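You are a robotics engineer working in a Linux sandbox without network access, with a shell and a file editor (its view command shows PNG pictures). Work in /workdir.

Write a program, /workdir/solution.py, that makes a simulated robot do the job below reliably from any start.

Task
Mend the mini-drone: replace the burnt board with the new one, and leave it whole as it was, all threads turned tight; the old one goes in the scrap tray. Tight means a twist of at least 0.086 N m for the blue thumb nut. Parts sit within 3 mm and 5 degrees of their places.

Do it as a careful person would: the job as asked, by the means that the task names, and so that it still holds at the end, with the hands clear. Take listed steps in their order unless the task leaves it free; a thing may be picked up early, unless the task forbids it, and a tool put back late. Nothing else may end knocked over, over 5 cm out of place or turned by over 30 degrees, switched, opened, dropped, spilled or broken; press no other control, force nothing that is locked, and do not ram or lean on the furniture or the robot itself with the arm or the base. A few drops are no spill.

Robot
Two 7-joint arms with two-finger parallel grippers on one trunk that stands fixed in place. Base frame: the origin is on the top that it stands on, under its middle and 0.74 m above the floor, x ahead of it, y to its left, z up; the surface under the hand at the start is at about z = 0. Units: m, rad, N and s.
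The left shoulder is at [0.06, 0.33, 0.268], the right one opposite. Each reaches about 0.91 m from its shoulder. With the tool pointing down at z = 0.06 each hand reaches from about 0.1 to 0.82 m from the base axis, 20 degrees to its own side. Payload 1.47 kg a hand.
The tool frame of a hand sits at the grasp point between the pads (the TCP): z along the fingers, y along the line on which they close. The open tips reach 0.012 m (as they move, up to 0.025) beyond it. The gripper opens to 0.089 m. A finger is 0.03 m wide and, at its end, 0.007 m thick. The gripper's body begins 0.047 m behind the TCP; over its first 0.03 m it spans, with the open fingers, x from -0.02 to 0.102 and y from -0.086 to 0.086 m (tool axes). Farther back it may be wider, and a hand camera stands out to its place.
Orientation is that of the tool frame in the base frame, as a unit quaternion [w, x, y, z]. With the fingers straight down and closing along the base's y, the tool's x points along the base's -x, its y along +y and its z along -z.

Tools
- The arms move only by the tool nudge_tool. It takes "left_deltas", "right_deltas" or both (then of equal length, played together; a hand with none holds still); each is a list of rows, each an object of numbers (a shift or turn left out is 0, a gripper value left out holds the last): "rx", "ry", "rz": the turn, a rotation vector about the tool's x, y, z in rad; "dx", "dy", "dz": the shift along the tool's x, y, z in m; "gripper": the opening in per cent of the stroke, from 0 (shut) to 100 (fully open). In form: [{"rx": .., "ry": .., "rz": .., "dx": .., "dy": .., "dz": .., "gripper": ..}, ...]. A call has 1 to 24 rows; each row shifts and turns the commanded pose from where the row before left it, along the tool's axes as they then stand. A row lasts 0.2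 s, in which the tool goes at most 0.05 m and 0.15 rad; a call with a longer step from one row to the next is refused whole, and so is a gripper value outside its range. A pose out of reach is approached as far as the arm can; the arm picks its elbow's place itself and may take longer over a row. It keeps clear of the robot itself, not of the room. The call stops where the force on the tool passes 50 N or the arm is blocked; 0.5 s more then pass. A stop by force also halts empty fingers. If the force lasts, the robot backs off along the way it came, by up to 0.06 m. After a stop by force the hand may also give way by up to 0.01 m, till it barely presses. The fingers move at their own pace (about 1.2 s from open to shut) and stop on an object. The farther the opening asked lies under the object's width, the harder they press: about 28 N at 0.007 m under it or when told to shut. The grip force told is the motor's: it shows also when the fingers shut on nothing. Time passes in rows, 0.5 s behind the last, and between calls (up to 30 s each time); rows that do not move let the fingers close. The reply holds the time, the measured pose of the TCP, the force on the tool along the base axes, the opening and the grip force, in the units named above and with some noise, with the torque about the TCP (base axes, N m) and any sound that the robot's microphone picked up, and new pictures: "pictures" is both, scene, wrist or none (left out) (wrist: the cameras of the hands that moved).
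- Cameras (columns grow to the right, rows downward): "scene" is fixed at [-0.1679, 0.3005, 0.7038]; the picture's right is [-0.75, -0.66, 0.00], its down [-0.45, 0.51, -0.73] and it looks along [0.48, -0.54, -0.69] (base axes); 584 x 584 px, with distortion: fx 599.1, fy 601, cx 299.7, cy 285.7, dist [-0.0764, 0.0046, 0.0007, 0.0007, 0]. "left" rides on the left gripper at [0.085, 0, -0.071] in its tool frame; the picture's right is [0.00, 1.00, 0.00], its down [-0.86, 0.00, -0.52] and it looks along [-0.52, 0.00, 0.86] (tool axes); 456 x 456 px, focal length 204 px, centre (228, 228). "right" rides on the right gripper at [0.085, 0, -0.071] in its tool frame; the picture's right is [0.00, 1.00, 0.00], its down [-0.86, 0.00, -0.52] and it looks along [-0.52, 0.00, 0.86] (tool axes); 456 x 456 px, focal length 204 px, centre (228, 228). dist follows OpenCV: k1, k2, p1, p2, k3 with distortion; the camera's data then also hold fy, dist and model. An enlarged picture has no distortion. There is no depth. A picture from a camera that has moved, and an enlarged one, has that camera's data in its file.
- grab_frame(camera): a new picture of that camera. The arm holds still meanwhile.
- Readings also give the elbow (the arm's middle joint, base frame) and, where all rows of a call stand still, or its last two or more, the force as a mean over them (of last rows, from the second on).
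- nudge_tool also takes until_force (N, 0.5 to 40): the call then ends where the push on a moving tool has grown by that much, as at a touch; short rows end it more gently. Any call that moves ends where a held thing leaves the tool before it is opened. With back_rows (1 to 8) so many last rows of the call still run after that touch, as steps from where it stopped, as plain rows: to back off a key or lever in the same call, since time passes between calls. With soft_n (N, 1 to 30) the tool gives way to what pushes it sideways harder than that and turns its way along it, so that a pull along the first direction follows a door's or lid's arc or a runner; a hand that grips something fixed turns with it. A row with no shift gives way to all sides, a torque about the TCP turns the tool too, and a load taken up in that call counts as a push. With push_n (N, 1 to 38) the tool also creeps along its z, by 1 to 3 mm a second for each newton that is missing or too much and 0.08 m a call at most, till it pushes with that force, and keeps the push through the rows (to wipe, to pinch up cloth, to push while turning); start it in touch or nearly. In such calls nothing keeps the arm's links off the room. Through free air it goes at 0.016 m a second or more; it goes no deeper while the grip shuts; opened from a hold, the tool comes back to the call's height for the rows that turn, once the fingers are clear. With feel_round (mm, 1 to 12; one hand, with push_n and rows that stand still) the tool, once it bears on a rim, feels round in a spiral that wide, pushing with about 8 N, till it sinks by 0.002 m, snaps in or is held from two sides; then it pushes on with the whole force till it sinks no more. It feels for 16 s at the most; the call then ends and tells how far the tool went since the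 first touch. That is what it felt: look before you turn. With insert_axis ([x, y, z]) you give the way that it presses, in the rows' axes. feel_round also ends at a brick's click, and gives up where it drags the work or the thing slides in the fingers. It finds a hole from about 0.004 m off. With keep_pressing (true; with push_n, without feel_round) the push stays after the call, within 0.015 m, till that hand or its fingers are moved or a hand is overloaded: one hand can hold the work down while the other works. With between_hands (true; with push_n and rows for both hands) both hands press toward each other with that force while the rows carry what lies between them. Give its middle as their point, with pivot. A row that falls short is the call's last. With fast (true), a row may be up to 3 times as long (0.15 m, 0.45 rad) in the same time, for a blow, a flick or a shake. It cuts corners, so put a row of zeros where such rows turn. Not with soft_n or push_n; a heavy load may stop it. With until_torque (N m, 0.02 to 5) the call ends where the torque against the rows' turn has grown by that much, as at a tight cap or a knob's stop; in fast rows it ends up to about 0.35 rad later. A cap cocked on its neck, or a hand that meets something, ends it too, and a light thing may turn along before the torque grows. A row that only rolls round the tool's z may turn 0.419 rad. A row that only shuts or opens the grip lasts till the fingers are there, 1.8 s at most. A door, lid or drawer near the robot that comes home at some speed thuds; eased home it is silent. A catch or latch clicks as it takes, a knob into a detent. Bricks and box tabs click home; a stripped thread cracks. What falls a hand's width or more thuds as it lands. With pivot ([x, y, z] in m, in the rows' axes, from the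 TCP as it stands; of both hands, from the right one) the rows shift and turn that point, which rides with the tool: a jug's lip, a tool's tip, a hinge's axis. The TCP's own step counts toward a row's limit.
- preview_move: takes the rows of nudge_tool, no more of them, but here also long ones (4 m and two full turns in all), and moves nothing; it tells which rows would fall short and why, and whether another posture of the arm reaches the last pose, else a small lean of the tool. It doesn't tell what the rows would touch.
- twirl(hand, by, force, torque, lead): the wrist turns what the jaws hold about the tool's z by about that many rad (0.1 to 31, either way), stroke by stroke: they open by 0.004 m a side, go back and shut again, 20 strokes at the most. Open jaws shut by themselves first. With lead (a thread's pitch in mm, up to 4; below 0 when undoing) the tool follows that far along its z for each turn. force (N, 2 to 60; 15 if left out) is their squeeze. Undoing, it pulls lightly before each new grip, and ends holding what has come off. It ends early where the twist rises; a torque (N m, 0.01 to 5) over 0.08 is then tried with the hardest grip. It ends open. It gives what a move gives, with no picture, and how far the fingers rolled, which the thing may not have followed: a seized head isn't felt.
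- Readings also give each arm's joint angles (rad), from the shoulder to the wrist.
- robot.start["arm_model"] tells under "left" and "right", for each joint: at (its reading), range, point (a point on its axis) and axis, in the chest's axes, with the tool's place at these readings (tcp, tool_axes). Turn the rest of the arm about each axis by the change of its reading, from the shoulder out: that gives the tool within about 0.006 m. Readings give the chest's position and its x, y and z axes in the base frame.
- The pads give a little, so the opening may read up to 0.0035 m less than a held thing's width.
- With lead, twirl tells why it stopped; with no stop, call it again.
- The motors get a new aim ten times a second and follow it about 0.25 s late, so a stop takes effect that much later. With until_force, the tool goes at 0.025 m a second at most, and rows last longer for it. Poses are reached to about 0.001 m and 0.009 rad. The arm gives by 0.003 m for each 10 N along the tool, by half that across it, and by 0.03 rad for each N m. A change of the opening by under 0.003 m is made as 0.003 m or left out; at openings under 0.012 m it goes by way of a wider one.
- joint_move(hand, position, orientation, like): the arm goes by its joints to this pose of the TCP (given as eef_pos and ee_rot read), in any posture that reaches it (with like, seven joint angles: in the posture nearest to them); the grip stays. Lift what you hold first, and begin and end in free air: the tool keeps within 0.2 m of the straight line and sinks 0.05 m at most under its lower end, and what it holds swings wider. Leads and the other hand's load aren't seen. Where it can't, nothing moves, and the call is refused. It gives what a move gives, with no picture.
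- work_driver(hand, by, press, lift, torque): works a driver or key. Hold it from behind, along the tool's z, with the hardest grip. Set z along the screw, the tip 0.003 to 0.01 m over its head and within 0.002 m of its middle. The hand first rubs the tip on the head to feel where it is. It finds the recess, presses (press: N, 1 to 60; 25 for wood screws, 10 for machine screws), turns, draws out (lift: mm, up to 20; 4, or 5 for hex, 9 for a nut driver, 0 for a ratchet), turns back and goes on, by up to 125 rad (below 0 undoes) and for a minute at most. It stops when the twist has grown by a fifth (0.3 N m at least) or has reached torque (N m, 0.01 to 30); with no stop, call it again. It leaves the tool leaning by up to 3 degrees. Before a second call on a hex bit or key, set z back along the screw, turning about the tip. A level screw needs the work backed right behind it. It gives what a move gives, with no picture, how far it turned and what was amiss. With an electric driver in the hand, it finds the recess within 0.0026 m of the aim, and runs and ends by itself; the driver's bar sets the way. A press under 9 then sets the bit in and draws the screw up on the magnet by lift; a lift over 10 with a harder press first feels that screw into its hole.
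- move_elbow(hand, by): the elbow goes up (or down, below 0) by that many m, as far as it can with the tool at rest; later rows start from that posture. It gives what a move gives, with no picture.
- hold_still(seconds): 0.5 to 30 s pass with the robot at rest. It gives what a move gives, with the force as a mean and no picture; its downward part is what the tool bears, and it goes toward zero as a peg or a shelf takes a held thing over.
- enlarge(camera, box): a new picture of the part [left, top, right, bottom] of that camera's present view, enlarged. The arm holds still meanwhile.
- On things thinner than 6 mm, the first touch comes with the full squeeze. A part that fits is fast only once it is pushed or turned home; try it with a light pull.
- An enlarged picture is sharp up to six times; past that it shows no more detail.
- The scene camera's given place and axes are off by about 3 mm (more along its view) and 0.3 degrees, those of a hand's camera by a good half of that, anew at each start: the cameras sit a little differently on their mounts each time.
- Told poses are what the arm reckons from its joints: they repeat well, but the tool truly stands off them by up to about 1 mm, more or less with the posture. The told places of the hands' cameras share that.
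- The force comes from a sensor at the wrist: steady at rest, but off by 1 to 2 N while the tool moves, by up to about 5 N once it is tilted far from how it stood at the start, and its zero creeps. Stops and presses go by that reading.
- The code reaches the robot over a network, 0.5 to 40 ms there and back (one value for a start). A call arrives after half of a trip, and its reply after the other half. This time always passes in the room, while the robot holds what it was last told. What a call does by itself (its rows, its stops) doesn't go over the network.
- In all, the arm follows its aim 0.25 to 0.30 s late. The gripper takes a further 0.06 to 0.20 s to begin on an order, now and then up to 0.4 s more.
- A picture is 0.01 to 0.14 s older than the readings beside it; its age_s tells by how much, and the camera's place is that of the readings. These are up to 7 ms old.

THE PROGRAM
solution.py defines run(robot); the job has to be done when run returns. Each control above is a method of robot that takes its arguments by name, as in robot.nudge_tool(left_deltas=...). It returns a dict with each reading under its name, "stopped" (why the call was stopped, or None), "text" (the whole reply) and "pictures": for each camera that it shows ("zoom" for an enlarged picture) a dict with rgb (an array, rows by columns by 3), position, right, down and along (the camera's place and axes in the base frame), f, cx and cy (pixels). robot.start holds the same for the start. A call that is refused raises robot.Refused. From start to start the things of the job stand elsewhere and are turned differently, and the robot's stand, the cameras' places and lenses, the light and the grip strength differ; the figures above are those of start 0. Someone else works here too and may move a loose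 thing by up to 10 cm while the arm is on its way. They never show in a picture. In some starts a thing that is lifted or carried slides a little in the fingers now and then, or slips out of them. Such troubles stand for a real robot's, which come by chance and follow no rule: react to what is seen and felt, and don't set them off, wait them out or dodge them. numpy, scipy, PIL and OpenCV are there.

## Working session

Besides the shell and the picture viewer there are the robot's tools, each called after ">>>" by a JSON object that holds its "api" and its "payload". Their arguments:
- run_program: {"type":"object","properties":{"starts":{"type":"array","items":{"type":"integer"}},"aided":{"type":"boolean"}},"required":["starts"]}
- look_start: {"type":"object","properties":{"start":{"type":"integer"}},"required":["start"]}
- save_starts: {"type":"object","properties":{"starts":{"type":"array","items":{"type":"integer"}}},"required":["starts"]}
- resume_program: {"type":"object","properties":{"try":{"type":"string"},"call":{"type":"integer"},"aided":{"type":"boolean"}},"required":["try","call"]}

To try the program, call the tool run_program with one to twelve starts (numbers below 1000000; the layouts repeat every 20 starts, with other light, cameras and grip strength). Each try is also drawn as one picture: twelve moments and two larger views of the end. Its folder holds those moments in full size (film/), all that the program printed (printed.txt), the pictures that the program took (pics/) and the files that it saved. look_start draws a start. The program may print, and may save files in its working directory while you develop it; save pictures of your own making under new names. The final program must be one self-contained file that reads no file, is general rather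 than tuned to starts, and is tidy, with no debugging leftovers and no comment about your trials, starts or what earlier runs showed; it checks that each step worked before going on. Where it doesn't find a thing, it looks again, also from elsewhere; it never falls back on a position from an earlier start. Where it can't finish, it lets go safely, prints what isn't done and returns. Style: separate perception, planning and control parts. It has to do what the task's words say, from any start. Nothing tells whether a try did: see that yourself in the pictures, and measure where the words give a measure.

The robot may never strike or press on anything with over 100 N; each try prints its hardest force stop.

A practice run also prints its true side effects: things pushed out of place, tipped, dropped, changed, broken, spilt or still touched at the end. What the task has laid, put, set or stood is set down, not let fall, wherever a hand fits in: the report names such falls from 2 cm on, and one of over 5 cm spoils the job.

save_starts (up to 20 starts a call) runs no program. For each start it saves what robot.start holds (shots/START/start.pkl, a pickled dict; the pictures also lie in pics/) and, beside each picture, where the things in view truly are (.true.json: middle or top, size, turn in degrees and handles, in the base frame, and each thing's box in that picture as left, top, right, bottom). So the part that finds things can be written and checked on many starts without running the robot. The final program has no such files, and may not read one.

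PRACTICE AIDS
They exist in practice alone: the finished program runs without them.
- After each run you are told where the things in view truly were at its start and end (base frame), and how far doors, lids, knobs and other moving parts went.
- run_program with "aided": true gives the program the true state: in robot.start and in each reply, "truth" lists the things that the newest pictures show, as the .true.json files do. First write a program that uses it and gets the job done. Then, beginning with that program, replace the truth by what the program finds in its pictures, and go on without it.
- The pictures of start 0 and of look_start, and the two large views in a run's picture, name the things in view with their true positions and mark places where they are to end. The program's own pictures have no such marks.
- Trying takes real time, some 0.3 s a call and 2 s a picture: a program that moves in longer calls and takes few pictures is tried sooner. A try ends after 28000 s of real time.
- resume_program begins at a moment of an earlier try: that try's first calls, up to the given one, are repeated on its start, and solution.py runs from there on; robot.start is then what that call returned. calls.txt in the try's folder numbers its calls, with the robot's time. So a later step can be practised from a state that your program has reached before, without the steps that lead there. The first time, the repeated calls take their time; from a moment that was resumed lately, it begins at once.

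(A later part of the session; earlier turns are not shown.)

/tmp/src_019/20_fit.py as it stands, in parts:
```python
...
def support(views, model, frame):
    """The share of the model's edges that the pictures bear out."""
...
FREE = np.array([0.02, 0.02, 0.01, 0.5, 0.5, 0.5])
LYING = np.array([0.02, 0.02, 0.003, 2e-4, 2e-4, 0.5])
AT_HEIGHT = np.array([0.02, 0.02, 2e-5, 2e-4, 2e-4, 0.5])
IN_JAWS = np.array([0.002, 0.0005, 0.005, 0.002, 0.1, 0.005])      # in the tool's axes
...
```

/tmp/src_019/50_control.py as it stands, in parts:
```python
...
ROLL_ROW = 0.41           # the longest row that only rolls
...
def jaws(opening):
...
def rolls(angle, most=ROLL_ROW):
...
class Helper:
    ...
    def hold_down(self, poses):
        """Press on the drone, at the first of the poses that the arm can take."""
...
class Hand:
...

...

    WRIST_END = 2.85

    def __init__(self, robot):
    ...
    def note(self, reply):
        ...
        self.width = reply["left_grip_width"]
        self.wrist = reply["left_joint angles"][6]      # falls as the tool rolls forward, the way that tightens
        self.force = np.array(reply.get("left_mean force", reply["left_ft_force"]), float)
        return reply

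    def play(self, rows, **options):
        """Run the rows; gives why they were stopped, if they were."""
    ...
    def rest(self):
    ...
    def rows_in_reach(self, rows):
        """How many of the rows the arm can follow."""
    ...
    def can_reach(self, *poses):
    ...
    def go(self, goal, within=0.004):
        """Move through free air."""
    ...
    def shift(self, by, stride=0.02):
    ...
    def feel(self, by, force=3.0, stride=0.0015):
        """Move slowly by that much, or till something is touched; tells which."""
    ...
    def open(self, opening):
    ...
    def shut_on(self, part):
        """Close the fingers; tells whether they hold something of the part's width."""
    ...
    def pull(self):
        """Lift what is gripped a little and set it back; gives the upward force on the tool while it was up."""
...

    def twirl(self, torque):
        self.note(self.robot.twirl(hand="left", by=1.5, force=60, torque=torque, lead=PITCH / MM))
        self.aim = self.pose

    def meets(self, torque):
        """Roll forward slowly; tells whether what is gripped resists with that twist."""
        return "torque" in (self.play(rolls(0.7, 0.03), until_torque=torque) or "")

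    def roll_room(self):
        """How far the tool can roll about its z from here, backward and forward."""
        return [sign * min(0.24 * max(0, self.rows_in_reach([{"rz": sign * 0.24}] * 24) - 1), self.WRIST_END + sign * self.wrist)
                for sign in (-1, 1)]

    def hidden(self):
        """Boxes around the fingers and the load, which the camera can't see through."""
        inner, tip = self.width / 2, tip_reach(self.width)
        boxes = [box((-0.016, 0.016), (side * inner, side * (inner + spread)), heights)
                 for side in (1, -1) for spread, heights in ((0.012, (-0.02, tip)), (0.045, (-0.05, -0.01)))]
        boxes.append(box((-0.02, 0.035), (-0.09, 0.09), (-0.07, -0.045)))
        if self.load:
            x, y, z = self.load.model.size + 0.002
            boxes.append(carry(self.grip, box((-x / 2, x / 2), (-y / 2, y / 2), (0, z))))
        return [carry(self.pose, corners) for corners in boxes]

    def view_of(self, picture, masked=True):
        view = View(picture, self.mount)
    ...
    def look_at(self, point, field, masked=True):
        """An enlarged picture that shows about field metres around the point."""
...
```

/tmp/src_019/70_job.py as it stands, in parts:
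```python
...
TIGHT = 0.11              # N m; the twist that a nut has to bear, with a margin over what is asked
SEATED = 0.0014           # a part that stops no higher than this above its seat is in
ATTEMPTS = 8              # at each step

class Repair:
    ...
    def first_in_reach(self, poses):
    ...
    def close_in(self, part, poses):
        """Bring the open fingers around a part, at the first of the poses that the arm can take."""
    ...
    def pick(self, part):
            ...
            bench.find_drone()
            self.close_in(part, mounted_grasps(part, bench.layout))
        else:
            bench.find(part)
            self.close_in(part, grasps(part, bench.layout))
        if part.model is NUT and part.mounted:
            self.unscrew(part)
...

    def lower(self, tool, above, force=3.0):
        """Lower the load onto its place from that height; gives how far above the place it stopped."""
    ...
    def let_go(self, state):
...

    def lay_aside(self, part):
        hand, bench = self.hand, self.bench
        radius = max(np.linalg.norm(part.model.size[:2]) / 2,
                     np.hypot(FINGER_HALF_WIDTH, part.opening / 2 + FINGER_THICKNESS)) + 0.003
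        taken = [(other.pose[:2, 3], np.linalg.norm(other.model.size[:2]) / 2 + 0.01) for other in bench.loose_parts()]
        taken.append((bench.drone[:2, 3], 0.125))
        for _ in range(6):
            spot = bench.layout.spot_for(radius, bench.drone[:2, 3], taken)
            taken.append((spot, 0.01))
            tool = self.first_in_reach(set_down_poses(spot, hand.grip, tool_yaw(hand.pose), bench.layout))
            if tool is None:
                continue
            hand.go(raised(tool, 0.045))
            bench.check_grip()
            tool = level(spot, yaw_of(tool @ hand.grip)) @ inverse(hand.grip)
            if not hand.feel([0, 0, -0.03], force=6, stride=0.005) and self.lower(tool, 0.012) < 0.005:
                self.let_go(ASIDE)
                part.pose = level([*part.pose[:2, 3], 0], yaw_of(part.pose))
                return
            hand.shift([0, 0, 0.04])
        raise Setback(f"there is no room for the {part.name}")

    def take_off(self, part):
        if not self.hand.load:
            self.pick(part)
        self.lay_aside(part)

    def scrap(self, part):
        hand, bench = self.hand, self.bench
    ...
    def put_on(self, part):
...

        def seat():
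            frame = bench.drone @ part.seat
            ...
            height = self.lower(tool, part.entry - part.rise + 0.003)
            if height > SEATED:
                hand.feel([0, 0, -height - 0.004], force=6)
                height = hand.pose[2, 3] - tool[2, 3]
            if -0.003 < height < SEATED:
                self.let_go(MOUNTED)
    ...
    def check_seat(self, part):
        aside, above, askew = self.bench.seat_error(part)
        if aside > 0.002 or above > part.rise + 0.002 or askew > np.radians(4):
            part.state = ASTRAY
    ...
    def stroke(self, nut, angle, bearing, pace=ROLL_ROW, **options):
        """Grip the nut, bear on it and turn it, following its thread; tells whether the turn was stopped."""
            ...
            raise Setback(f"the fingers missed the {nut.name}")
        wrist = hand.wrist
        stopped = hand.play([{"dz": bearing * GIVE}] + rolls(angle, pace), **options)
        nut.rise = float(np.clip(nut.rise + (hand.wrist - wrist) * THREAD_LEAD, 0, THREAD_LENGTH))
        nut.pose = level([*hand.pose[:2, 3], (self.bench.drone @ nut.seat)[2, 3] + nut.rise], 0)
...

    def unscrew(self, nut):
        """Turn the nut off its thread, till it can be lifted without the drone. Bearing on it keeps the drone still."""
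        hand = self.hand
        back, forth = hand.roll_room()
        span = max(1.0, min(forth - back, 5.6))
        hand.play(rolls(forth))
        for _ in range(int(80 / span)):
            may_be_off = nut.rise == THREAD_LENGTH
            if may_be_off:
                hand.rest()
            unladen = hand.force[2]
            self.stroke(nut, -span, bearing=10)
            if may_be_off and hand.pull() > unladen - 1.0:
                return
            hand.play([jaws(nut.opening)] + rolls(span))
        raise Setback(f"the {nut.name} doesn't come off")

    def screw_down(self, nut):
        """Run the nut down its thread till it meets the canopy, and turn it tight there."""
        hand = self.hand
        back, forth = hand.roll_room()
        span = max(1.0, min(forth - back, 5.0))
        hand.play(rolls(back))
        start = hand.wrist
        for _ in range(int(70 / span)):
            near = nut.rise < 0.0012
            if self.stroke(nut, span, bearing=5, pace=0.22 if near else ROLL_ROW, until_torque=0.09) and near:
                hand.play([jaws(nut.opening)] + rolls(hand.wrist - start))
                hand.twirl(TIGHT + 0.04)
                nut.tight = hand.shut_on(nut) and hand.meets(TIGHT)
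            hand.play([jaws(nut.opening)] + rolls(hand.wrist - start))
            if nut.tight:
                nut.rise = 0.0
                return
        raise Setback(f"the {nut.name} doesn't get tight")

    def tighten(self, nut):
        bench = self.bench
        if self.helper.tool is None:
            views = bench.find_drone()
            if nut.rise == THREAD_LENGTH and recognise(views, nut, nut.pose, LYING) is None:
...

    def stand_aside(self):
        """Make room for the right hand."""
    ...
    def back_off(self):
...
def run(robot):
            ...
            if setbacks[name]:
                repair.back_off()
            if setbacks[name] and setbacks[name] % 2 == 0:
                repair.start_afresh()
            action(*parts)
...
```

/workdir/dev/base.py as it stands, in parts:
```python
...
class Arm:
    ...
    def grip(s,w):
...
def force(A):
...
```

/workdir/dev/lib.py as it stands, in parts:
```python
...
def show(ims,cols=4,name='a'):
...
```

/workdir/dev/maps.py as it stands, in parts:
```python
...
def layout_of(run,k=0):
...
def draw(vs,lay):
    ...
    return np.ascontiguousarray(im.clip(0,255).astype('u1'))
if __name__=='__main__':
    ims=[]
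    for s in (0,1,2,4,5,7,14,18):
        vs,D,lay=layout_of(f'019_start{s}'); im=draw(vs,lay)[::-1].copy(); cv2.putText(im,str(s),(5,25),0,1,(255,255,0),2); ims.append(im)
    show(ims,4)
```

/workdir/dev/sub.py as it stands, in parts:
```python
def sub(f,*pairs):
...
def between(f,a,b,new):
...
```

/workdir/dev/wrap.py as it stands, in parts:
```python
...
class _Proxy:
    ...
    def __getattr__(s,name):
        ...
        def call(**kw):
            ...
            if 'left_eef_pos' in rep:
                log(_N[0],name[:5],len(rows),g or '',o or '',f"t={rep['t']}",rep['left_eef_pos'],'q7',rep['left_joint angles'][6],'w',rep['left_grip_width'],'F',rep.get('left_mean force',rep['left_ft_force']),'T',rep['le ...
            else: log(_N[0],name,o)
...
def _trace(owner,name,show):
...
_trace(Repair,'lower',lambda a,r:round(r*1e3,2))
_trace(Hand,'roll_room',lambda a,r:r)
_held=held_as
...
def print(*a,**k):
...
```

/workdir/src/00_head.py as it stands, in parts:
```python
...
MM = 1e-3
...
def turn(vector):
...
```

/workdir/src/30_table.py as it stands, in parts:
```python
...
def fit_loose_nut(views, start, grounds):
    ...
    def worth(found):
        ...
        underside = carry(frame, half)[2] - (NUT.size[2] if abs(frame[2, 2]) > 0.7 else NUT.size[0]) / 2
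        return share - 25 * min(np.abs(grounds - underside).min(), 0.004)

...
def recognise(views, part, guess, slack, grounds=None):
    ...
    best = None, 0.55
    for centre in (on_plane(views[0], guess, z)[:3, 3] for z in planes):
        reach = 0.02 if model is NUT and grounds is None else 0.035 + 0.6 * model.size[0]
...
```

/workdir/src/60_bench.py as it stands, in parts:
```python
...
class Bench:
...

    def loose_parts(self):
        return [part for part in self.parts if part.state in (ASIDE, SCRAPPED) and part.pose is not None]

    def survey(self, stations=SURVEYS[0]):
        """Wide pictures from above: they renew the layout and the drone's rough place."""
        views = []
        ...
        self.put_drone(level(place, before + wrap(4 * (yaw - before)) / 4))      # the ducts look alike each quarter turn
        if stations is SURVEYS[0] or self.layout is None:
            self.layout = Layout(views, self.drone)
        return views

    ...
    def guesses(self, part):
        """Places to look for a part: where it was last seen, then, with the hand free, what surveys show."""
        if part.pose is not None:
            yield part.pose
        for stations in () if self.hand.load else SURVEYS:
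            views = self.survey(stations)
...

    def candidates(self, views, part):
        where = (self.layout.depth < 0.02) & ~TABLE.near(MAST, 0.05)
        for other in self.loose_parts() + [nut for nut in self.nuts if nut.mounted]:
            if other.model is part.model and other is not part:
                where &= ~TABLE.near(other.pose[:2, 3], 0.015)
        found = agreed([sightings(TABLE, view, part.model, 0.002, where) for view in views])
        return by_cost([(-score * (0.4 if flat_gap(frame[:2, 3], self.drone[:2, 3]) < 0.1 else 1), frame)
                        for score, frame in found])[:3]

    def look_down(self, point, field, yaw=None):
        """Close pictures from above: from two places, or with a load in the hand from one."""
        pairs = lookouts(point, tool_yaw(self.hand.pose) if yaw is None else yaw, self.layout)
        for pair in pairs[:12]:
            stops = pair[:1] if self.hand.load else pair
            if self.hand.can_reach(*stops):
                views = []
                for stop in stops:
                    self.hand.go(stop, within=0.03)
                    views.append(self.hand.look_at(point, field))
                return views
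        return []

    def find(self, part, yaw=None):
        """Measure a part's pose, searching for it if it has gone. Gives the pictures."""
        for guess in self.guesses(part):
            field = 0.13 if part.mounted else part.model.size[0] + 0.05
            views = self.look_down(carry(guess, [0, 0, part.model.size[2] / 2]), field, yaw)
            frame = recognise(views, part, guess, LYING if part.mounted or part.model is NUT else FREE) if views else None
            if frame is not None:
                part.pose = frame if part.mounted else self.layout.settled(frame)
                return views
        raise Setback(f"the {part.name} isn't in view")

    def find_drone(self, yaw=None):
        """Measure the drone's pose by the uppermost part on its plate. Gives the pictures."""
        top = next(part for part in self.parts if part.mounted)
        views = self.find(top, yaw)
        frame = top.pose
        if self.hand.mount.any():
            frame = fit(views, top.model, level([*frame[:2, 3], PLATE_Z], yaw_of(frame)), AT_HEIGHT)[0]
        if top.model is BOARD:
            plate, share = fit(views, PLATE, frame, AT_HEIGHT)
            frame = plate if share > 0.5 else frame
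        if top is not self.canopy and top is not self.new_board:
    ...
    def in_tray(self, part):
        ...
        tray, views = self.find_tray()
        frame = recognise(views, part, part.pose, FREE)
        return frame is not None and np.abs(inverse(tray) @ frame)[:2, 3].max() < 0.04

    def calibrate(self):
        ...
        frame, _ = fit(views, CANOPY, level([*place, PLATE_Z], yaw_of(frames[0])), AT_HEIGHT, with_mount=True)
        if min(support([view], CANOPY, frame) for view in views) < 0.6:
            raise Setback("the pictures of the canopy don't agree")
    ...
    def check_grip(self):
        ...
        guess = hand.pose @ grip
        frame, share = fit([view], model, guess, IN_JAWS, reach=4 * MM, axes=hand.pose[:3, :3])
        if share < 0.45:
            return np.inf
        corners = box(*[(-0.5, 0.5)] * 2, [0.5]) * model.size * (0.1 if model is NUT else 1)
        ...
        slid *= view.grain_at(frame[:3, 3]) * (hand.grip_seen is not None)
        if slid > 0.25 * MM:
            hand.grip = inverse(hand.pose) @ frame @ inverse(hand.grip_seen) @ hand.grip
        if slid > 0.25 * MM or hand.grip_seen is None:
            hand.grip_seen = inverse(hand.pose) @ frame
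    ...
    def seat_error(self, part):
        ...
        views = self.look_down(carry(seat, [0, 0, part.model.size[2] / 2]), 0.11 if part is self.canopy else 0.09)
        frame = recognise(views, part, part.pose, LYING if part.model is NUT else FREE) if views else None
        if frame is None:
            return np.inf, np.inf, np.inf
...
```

```bash
cd /workdir && cat > dev/ed.py <<'EOF'
exec(open('/workdir/dev/sub.py').read())
sub('src/30_table.py','''        return share - 25 * min(np.abs(grounds - underside).min(), 0.004)''',
'''        return share + 0.015 * frame[2, 2] - 25 * min(np.abs(grounds - underside).min(), 0.004)''',
'''    for centre in (on_plane(views[0], guess, z)[:3, 3] for z in planes):''',
'''    for centre in (on_plane(views[0], guess, z)[:3, 3] for z in planes if views):''')
between('src/50_control.py','    def twirl(','    def hidden(','''    def twirl(self, torque):
        """Turn forward with the hardest grip; tells whether the twist rose to that torque."""
        reply = self.note(self.robot.twirl(hand="left", by=1.0, force=60, torque=torque, lead=PITCH / MM))
        self.aim = self.pose
        return "rose" in reply["text"]

    def meets(self, torque):
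        """Roll forward slowly; tells whether what is gripped resists with that twist."""
        return "torque" in (self.play(rolls(0.6, 0.03), until_torque=torque) or "")

    def roll_room(self, low, high):
        """The part of that range of wrist angles through which the tool can roll from here."""
        back, forth = (min(0.24 * max(0, self.rows_in_reach([{"rz": sign * 0.24}] * 24) - 1), self.JOINT_END + sign * self.joint)
                       for sign in (-1, 1))
        return max(low, wrist_angle(self.aim) - forth), min(high, wrist_angle(self.aim) + back)

    def roll_to(self, wrist, opening):
        """Open the fingers and roll the tool to that wrist angle, which falls as the tool rolls forward."""
        self.play([jaws(opening)] + rolls(wrist_angle(self.aim) - wrist))

    def raise_elbow(self):
        """Undo the sinking of the elbow that long rolls bring about."""
        self.note(self.robot.move_elbow(hand="left", by=0.2))

''')
sub('src/50_control.py','    WRIST_END = 2.85\n','    JOINT_END = 2.85                        # of the wrist\'s last joint\n',
'''        self.wrist = reply["left_joint angles"][6]      # falls as the tool rolls forward, the way that tightens
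''','''        self.joint = reply["left_joint angles"][6]
''')
between('src/60_bench.py','    def loose_parts','    def survey','''    def others(self, part=None):
        """The parts whose places are known, but for that one."""
        return [other for other in self.parts if other not in (part, self.plate)
                and other.state not in (HELD, ASTRAY) and other.pose is not None]

    def around(self, part=None):
        """The layout as it is now, without that part."""
        return self.layout.furnish(self.drone, self.others(part))

''')
sub('src/60_bench.py','''        if stations is SURVEYS[0] or self.layout is None:
            self.layout = Layout(views, self.drone)
''','''        if self.layout is None:
            self.layout = Layout(views, self.drone)
        elif stations is SURVEYS[0] or self.layout.tray is None:
            self.layout.renew(views)
''','''they renew the layout and the drone's rough place''','''they give the layout and the drone's rough place''')
between('src/60_bench.py','    def candidates','    def find_drone','''    def candidates(self, views, part):
        """The likeliest places of a loose part in wide pictures: on the table or, if it has fallen, on the drone."""
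        middle = self.drone[:2, 3]
        found = agreed([sightings(TABLE, view, part.model, 0.002, self.layout.depth < 0.02) for view in views])
        found = [(score * (0.4 if flat_gap(frame[:2, 3], middle) < 0.1 else 1), frame) for score, frame in found]
        if part.state == ASTRAY:
            grid = patch(middle, 0.16, TABLE.grain)
            found += agreed([sightings(grid, view, part.model, PLATE_Z, grid.near(middle, 0.12)) for view in views])
        known = [other.pose[:2, 3] for other in self.others(part) if other.model is part.model]
        return by_cost([(-score, frame) for score, frame in found if flat_gap(frame[:2, 3], MAST) > 0.05
                        and all(flat_gap(frame[:2, 3], place) > 0.015 for place in known)])[:4]

    def look_down(self, point, field, yaw=None):
        """Close pictures from above: from two places, or with a load in the hand from one."""
        pairs = lookouts(point, tool_yaw(self.hand.pose) if yaw is None else yaw, self.layout)
        for pair in pairs[:12]:
            stops = pair[:1] if self.hand.load else pair
            if self.hand.can_reach(*stops):
                views = []
                for stop in stops:
                    self.hand.go(stop, within=0.03)
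                    views.append(self.hand.look_at(point, field))
                return views
        return []

    def find(self, part, yaw=None):
        """Measure a part's pose, searching for it if it has gone. Gives the pictures."""
        for guess in self.guesses(part):
            field = 0.13 if part.mounted else part.model.size[0] + (0.07 if part.state == ASTRAY else 0.05)
            views = self.look_down(guess[:3, 3] + part.model.size * [0, 0, 0.5], field, yaw)
            if part.mounted:
                frame = recognise(views, part, guess, LYING)
            else:
                frame = recognise(views, part, guess, FREE, self.around(part).grounds_near(guess[:2, 3], 0.03))
            if frame is not None and not any(other.model is part.model and flat_gap(frame[:2, 3], other.pose[:2, 3]) < 0.008
                                             and not part.mounted for other in self.others(part)):
                part.pose = frame if part.mounted else self.layout.settled(frame)
                return views
        raise Setback(f"the {part.name} isn't in view")

''')
sub('src/60_bench.py','''        if part.pose is not None:
            yield part.pose
''','''        if part.pose is not None:
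            yield level(part.middle - part.model.size * [0, 0, 0.5], yaw_of(part.pose))
''','''fit(views, PLATE, frame, AT_HEIGHT)
''','''fit(views, PLATE, frame, AT_HEIGHT, reach=1.2 * MM)
''','''        frame = recognise(views, part, part.pose, FREE)
        return frame is not None and np.abs(inverse(tray) @ frame)[:2, 3].max() < 0.04
''','''        frame = recognise(views, part, raised(tray, TRAY_FLOOR), FREE)
        return frame is not None and np.all(np.abs(inverse(tray) @ frame)[:3, 3] < [0.04, 0.04, 0.014])
''','''        if min(support([view], CANOPY, frame) for view in views) < 0.6:''','''        if np.mean([support([view], CANOPY, frame) for view in views]) < 0.7:''',
'''        frame, share = fit([view], model, guess, IN_JAWS, reach=4 * MM, axes=hand.pose[:3, :3])
        if share < 0.45:
''','''        fits = [fit([view], model, hand.pose @ shifted(grip, [0, 0, sunk]), IN_JAWS, 4 * MM, hand.pose[:3, :3])
                for sunk in (0, 0.004, 0.008)]
        frame, share = max(fits, key=lambda found: found[1] + 0.05 * (found is fits[0]))
        if share < 0.45:
''','''        if slid > 0.25 * MM:
            hand.grip = inverse(hand.pose) @ frame @ inverse(hand.grip_seen) @ hand.grip
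        if slid > 0.25 * MM or hand.grip_seen is None:''','''        if slid > 0.4 * MM:
            hand.grip = inverse(hand.pose) @ frame @ inverse(hand.grip_seen) @ hand.grip
        if slid > 0.4 * MM or hand.grip_seen is None:''',
'''        frame = recognise(views, part, part.pose, LYING if part.model is NUT else FREE) if views else None
''','''        frame = recognise(views, part, part.pose, LYING if part.model is NUT else FREE)
''')
sub('src/70_job.py','''SEATED = 0.0014           # a part that stops no higher than this above its seat is in
''','',
'''            self.close_in(part, mounted_grasps(part, bench.layout))
        else:
            bench.find(part)
            self.close_in(part, grasps(part, bench.layout))
''','''            self.close_in(part, mounted_grasps(part, bench.around(part)))
        else:
            bench.find(part)
            self.close_in(part, (righting_grasps if part.toppled else grasps)(part, bench.around(part)))
''')
between('src/70_job.py','    def lay_aside','    def take_off','''    def lay_aside(self, part):
        """Stand the load on a bare place near the drone. The nuts leave the best place to the canopy."""
        hand, bench = self.hand, self.bench
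        layout, near, yaw, shunned = bench.around(part), bench.drone[:2, 3], tool_yaw(hand.pose), []
        if bench.canopy.mounted and bench.old_board.mounted:
            foot = inverse(plain_grasp(bench.canopy, np.eye(4)))
            shunned = [(tool[:2, 3], 0.065) for tool in parking_poses(bench.canopy, foot, yaw, layout, near, [])[:1]]
        for _ in range(8):
            foot = footing(part, hand.grip)
            poses = parking_poses(part, foot, yaw, layout, near, shunned)[:12]
            if not poses:
                break
            tool = self.first_in_reach(poses)
            spot = (poses[0] if tool is None else tool) @ foot
            shunned.append((spot[:2, 3], 0.02))
            if tool is None:
                continue
            hand.go(raised(tool, 0.045))
            bench.check_grip()
            tool = spot @ inverse(footing(part, hand.grip))
            if not hand.feel([0, 0, -0.03], force=6, stride=0.005) and self.lower(tool, 0.012) < 0.005:
                self.let_go(ASIDE)
                part.pose = level([*part.middle[:2], 0], yaw_of(spot))
                return
            hand.shift([0, 0, 0.04])
        raise Setback(f"there is no room for the {part.name}")

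''')
between('src/70_job.py','    def scrap','        def seat():','''    def lay_in_tray(self, part):
        hand, bench = self.hand, self.bench
        if not hand.load:
            self.pick(part)
        tray, _ = bench.find_tray()
        bench.check_grip()
        tool = self.first_in_reach(tray_poses(tray, hand.grip, bench.around(part)))
        if tool is None:
            raise Setback("the scrap tray is out of reach")
        if self.lower(tool, 0.025) > 0.008:
            raise Setback(f"the {part.name} met the tray's rim")
        self.let_go(ASTRAY)

    def scrap(self, part):
        if part.state != ASTRAY or not self.bench.in_tray(part):
            self.lay_in_tray(part)
            if not self.bench.in_tray(part):
                raise Setback(f"the {part.name} isn't seen in the tray")
        part.state = SCRAPPED

    # ---- putting together

    def take_square(self, part):
        """Get a part into a hold that fits between the studs; from any other it is laid down and taken again."""
        hand = self.hand
        for _ in range(4):
            if not hand.load:
                self.pick(part)
            if self.bench.check_grip() < np.inf and hand.grip[2, 2] < -0.94 and abs(hand.grip[1, 1]) > 0.99:
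                return
            self.lay_aside(part)
        raise Setback(f"the {part.name} can't be taken square")

    def put_on(self, part):
        hand, bench = self.hand, self.bench
        self.take_square(part)

''')
sub('src/70_job.py','''            if height > SEATED:''','''            if height > part.leeway:''','''            if -0.003 < height < SEATED:''','''            if -0.003 < height < part.leeway:''',
'''        if aside > 0.002 or above > part.rise + 0.002 or askew > np.radians(4):''',
'''        play = 2.5 if part is self.bench.canopy else 1          # the canopy hides the plate, which may have moved under it
        if aside > 0.002 * play or above > part.rise + 0.002 or askew > np.radians(4) * play:''',
'''        wrist = hand.wrist
''','''        wrist = wrist_angle(hand.aim)
''','''(hand.wrist - wrist) * THREAD_LEAD''','''(wrist_angle(hand.aim) - wrist) * THREAD_LEAD''')
between('src/70_job.py','    def unscrew','    def stand_aside','''    def unscrew(self, nut):
        """Turn the nut off its thread, till it can be lifted without the drone. Bearing on it keeps the drone still."""
        hand = self.hand
        low, high = hand.roll_room(-WRIST_SWEEP, WRIST_SWEEP)
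        for _ in range(int(80 / max(high - low, 1.0))):
            hand.roll_to(low, nut.opening)
            may_be_off = nut.rise == THREAD_LENGTH
            if may_be_off:
                hand.rest()
            unladen = hand.force[2]
            self.stroke(nut, low - high, bearing=10)
            if may_be_off and hand.pull() > unladen - 1.0:
                return
        raise Setback(f"the {nut.name} doesn't come off")

    def screw_down(self, nut, low, high):
        """Run the nut down its thread till it meets the canopy, and turn it tight there."""
        hand, stops = self.hand, 0
        low, high = hand.roll_room(low, high)
        for _ in range(int(70 / max(high - low, 1.0))):
            hand.roll_to(high, nut.opening)
            near = nut.rise < 0.0012
            stopped = self.stroke(nut, high - low, bearing=5, pace=0.22 if near else ROLL_ROW, until_torque=0.09)
            stops = (stops + 1) * stopped
            if stops > (0 if near else 1):
                hand.roll_to(high - 0.2, nut.opening)
                if hand.twirl(TIGHT + 0.04):
                    hand.roll_to(high - 0.2, nut.opening)
                    nut.tight = hand.shut_on(nut) and hand.meets(TIGHT)
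            if nut.tight:
                nut.rise = 0.0
                return hand.open(nut.opening)
        raise Setback(f"the {nut.name} doesn't get tight")

    def tighten(self, nut):
        bench = self.bench
        if self.helper.tool is None:
            views = bench.find_drone()
            if nut.rise == THREAD_LENGTH and recognise(views, nut, nut.pose, LYING) is None:
                nut.state = ASTRAY
                raise Setback(f"the {nut.name} isn't on its stud")
            self.stand_aside()
            self.helper.hold_down(steadying_poses(bench.drone, bench.around())[:12])
        low, high = free_sweep(nut, self.helper.tool)
        self.close_in(nut, [screwing_grasp(nut, wrist) for wrist in np.linspace(high, low, 6)])
        self.screw_down(nut, low, high)
        self.hand.shift([0, 0, 0.055])

''')
sub('src/70_job.py','''                repair.back_off()
            if setbacks[name] and setbacks[name] % 2 == 0:''','''                repair.back_off()
            repair.hand.raise_elbow()
            if setbacks[name] and setbacks[name] % 2 == 0:''')
sub('dev/wrap.py',"""'q7',rep['left_joint angles'][6],""","""'q7',rep['left_joint angles'][6],*(('E',rep['left_elbow']) if name=='move_elbow' or not rows or len(rows)>12 else ()),""",
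"_trace(Hand,'roll_room',lambda a,r:r)","_trace(Hand,'roll_room',lambda a,r:(np.round(a[1:],2),np.round(r,2)))")
EOF
python dev/ed.py && ./build.sh dev/wrap.py && cat > dev/d4.py <<'EOF'
exec(open('dev/maps.py').read().split("if __name__")[0])
import time
ims=[]
for s in (0,2,4,5,7,14,16,18):
    vs,D,lay=layout_of(f'019_start{s}'); im=draw(vs,lay); t0=time.time()
    D=level([*D[:2,3],PLATE_Z],yaw_of(D))
    class H: pass
    B=Bench(H()); B.layout=lay; B.put_drone(D)
    def mark(pts,c):
        for p in pts: cv2.circle(im,tuple(((p[:2]-TABLE.corner)/TABLE.grain).astype(int).tolist()),1,c,-1)
    foot=inverse(plain_grasp(B.canopy,np.eye(4))); yaw=easy_yaw(D[:3,3]); out=[]
    for part in (*B.nuts,B.canopy,B.new_board):
        L=B.around(part); sh=[(t[:2,3],0.065) for t in parking_poses(B.canopy,foot,yaw,L,D[:2,3],[])[:1]] if B.canopy.mounted and part is not B.canopy else []
        f=inverse(plain_grasp(part,np.eye(4))); ps=parking_poses(part,f,yaw,L,D[:2,3],sh); T=ps[0]
        part.pose=T@f; part.state=ASIDE; mark(carry(T,fingertips(part)),(255,255,0)); mark(carry(T,CAMERA_BACK),(0,255,255)); out.append((len(ps),round(awkwardness(T,L),2)))
        if part is B.canopy:
            g=inverse(plain_grasp(B.nuts[0],np.eye(4))); g=pose([-.014,0,.019],turn([0,np.pi/2,0])); f=footing(B.nuts[0],g); T=parking_poses(B.nuts[0],f,yaw,B.around(),D[:2,3],[])[0]; mark(carry(T,HAND_BODY),(255,0,0)); out.append(('R',round(awkwardness(T,L),2)))
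    im[B.around().things>0.009]=im[B.around().things>0.009]*0.7+[0,0,70]
    hold=steadying_poses(D,B.around())[0]; mark(carry(hold,box([0],[0],np.linspace(-.2,.02,12))),(255,255,255))
    sw=[np.round(free_sweep(Part('n',NUT).__class__ and type('N',(),dict(pose=D@n.seat,tip_height=n.tip_height,width=n.width)),hold),1) for n in B.nuts]
    print(s,out,sw,round(time.time()-t0,1))
    im=im[::-1].copy(); cv2.putText(im,str(s),(5,25),0,1,(255,255,0),2); ims.append(im)
show(ims,4)
EOF
python dev/d4.py
```

```text
1843 solution.py
0 [(3236, np.float64(0.01)), (2890, np.float64(0.09)), (1576, np.float64(0.02)), ('R', np.float64(0.03)), (2040, np.float64(0.03))] [array([-2.6,  2.6]), array([-2.6, -0.6])] 1.6
2 [(3208, np.float64(0.01)), (2860, np.float64(0.02)), (1234, np.float64(0.01)), ('R', np.float64(0.01)), (1968, np.float64(0.01))] [array([0.3, 2.6]), array([-0.4,  2.6])] 1.4
4 [(3242, np.float64(0.06)), (2932, np.float64(0.11)), (2024, np.float64(0.02)), ('R', np.float64(0.09)), (2324, np.float64(0.23))] [array([-2.6,  2.6]), array([-2.6, -0.6])] 1.6
5 [(4164, np.float64(0.01)), (3754, np.float64(0.0)), (2098, np.float64(0.02)), ('R', np.float64(0.1)), (2952, np.float64(0.01))] [array([-2.6,  2.6]), array([-2.6, -0.7])] 2.0
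7 [(2540, np.float64(0.0)), (2238, np.float64(0.0)), (558, np.float64(0.03)), ('R', np.float64(0.05)), (1374, np.float64(0.09))] [array([-2.6,  2.6]), array([0.5, 2.6])] 1.1
14 [(2572, np.float64(0.02)), (2360, np.float64(0.04)), (406, np.float64(0.0)), ('R', np.float64(0.08)), (1512, np.float64(0.08))] [array([-2.6,  2.6]), array([0.6, 2.6])] 1.1
16 [(2286, np.float64(0.0)), (1992, np.float64(0.0)), (808, np.float64(0.05)), ('R', np.float64(0.05)), (1346, np.float64(0.11))] [array([-2.6,  2.6]), array([0.6, 2.6])] 1.1
18 [(1972, np.float64(0.01)), (1614, np.float64(0.02)), (244, np.float64(0.0)), ('R', np.float64(0.08)), (912, np.float64(0.02))] [array([-2.6,  2.6]), array([0.4, 2.6])] 0.8
```

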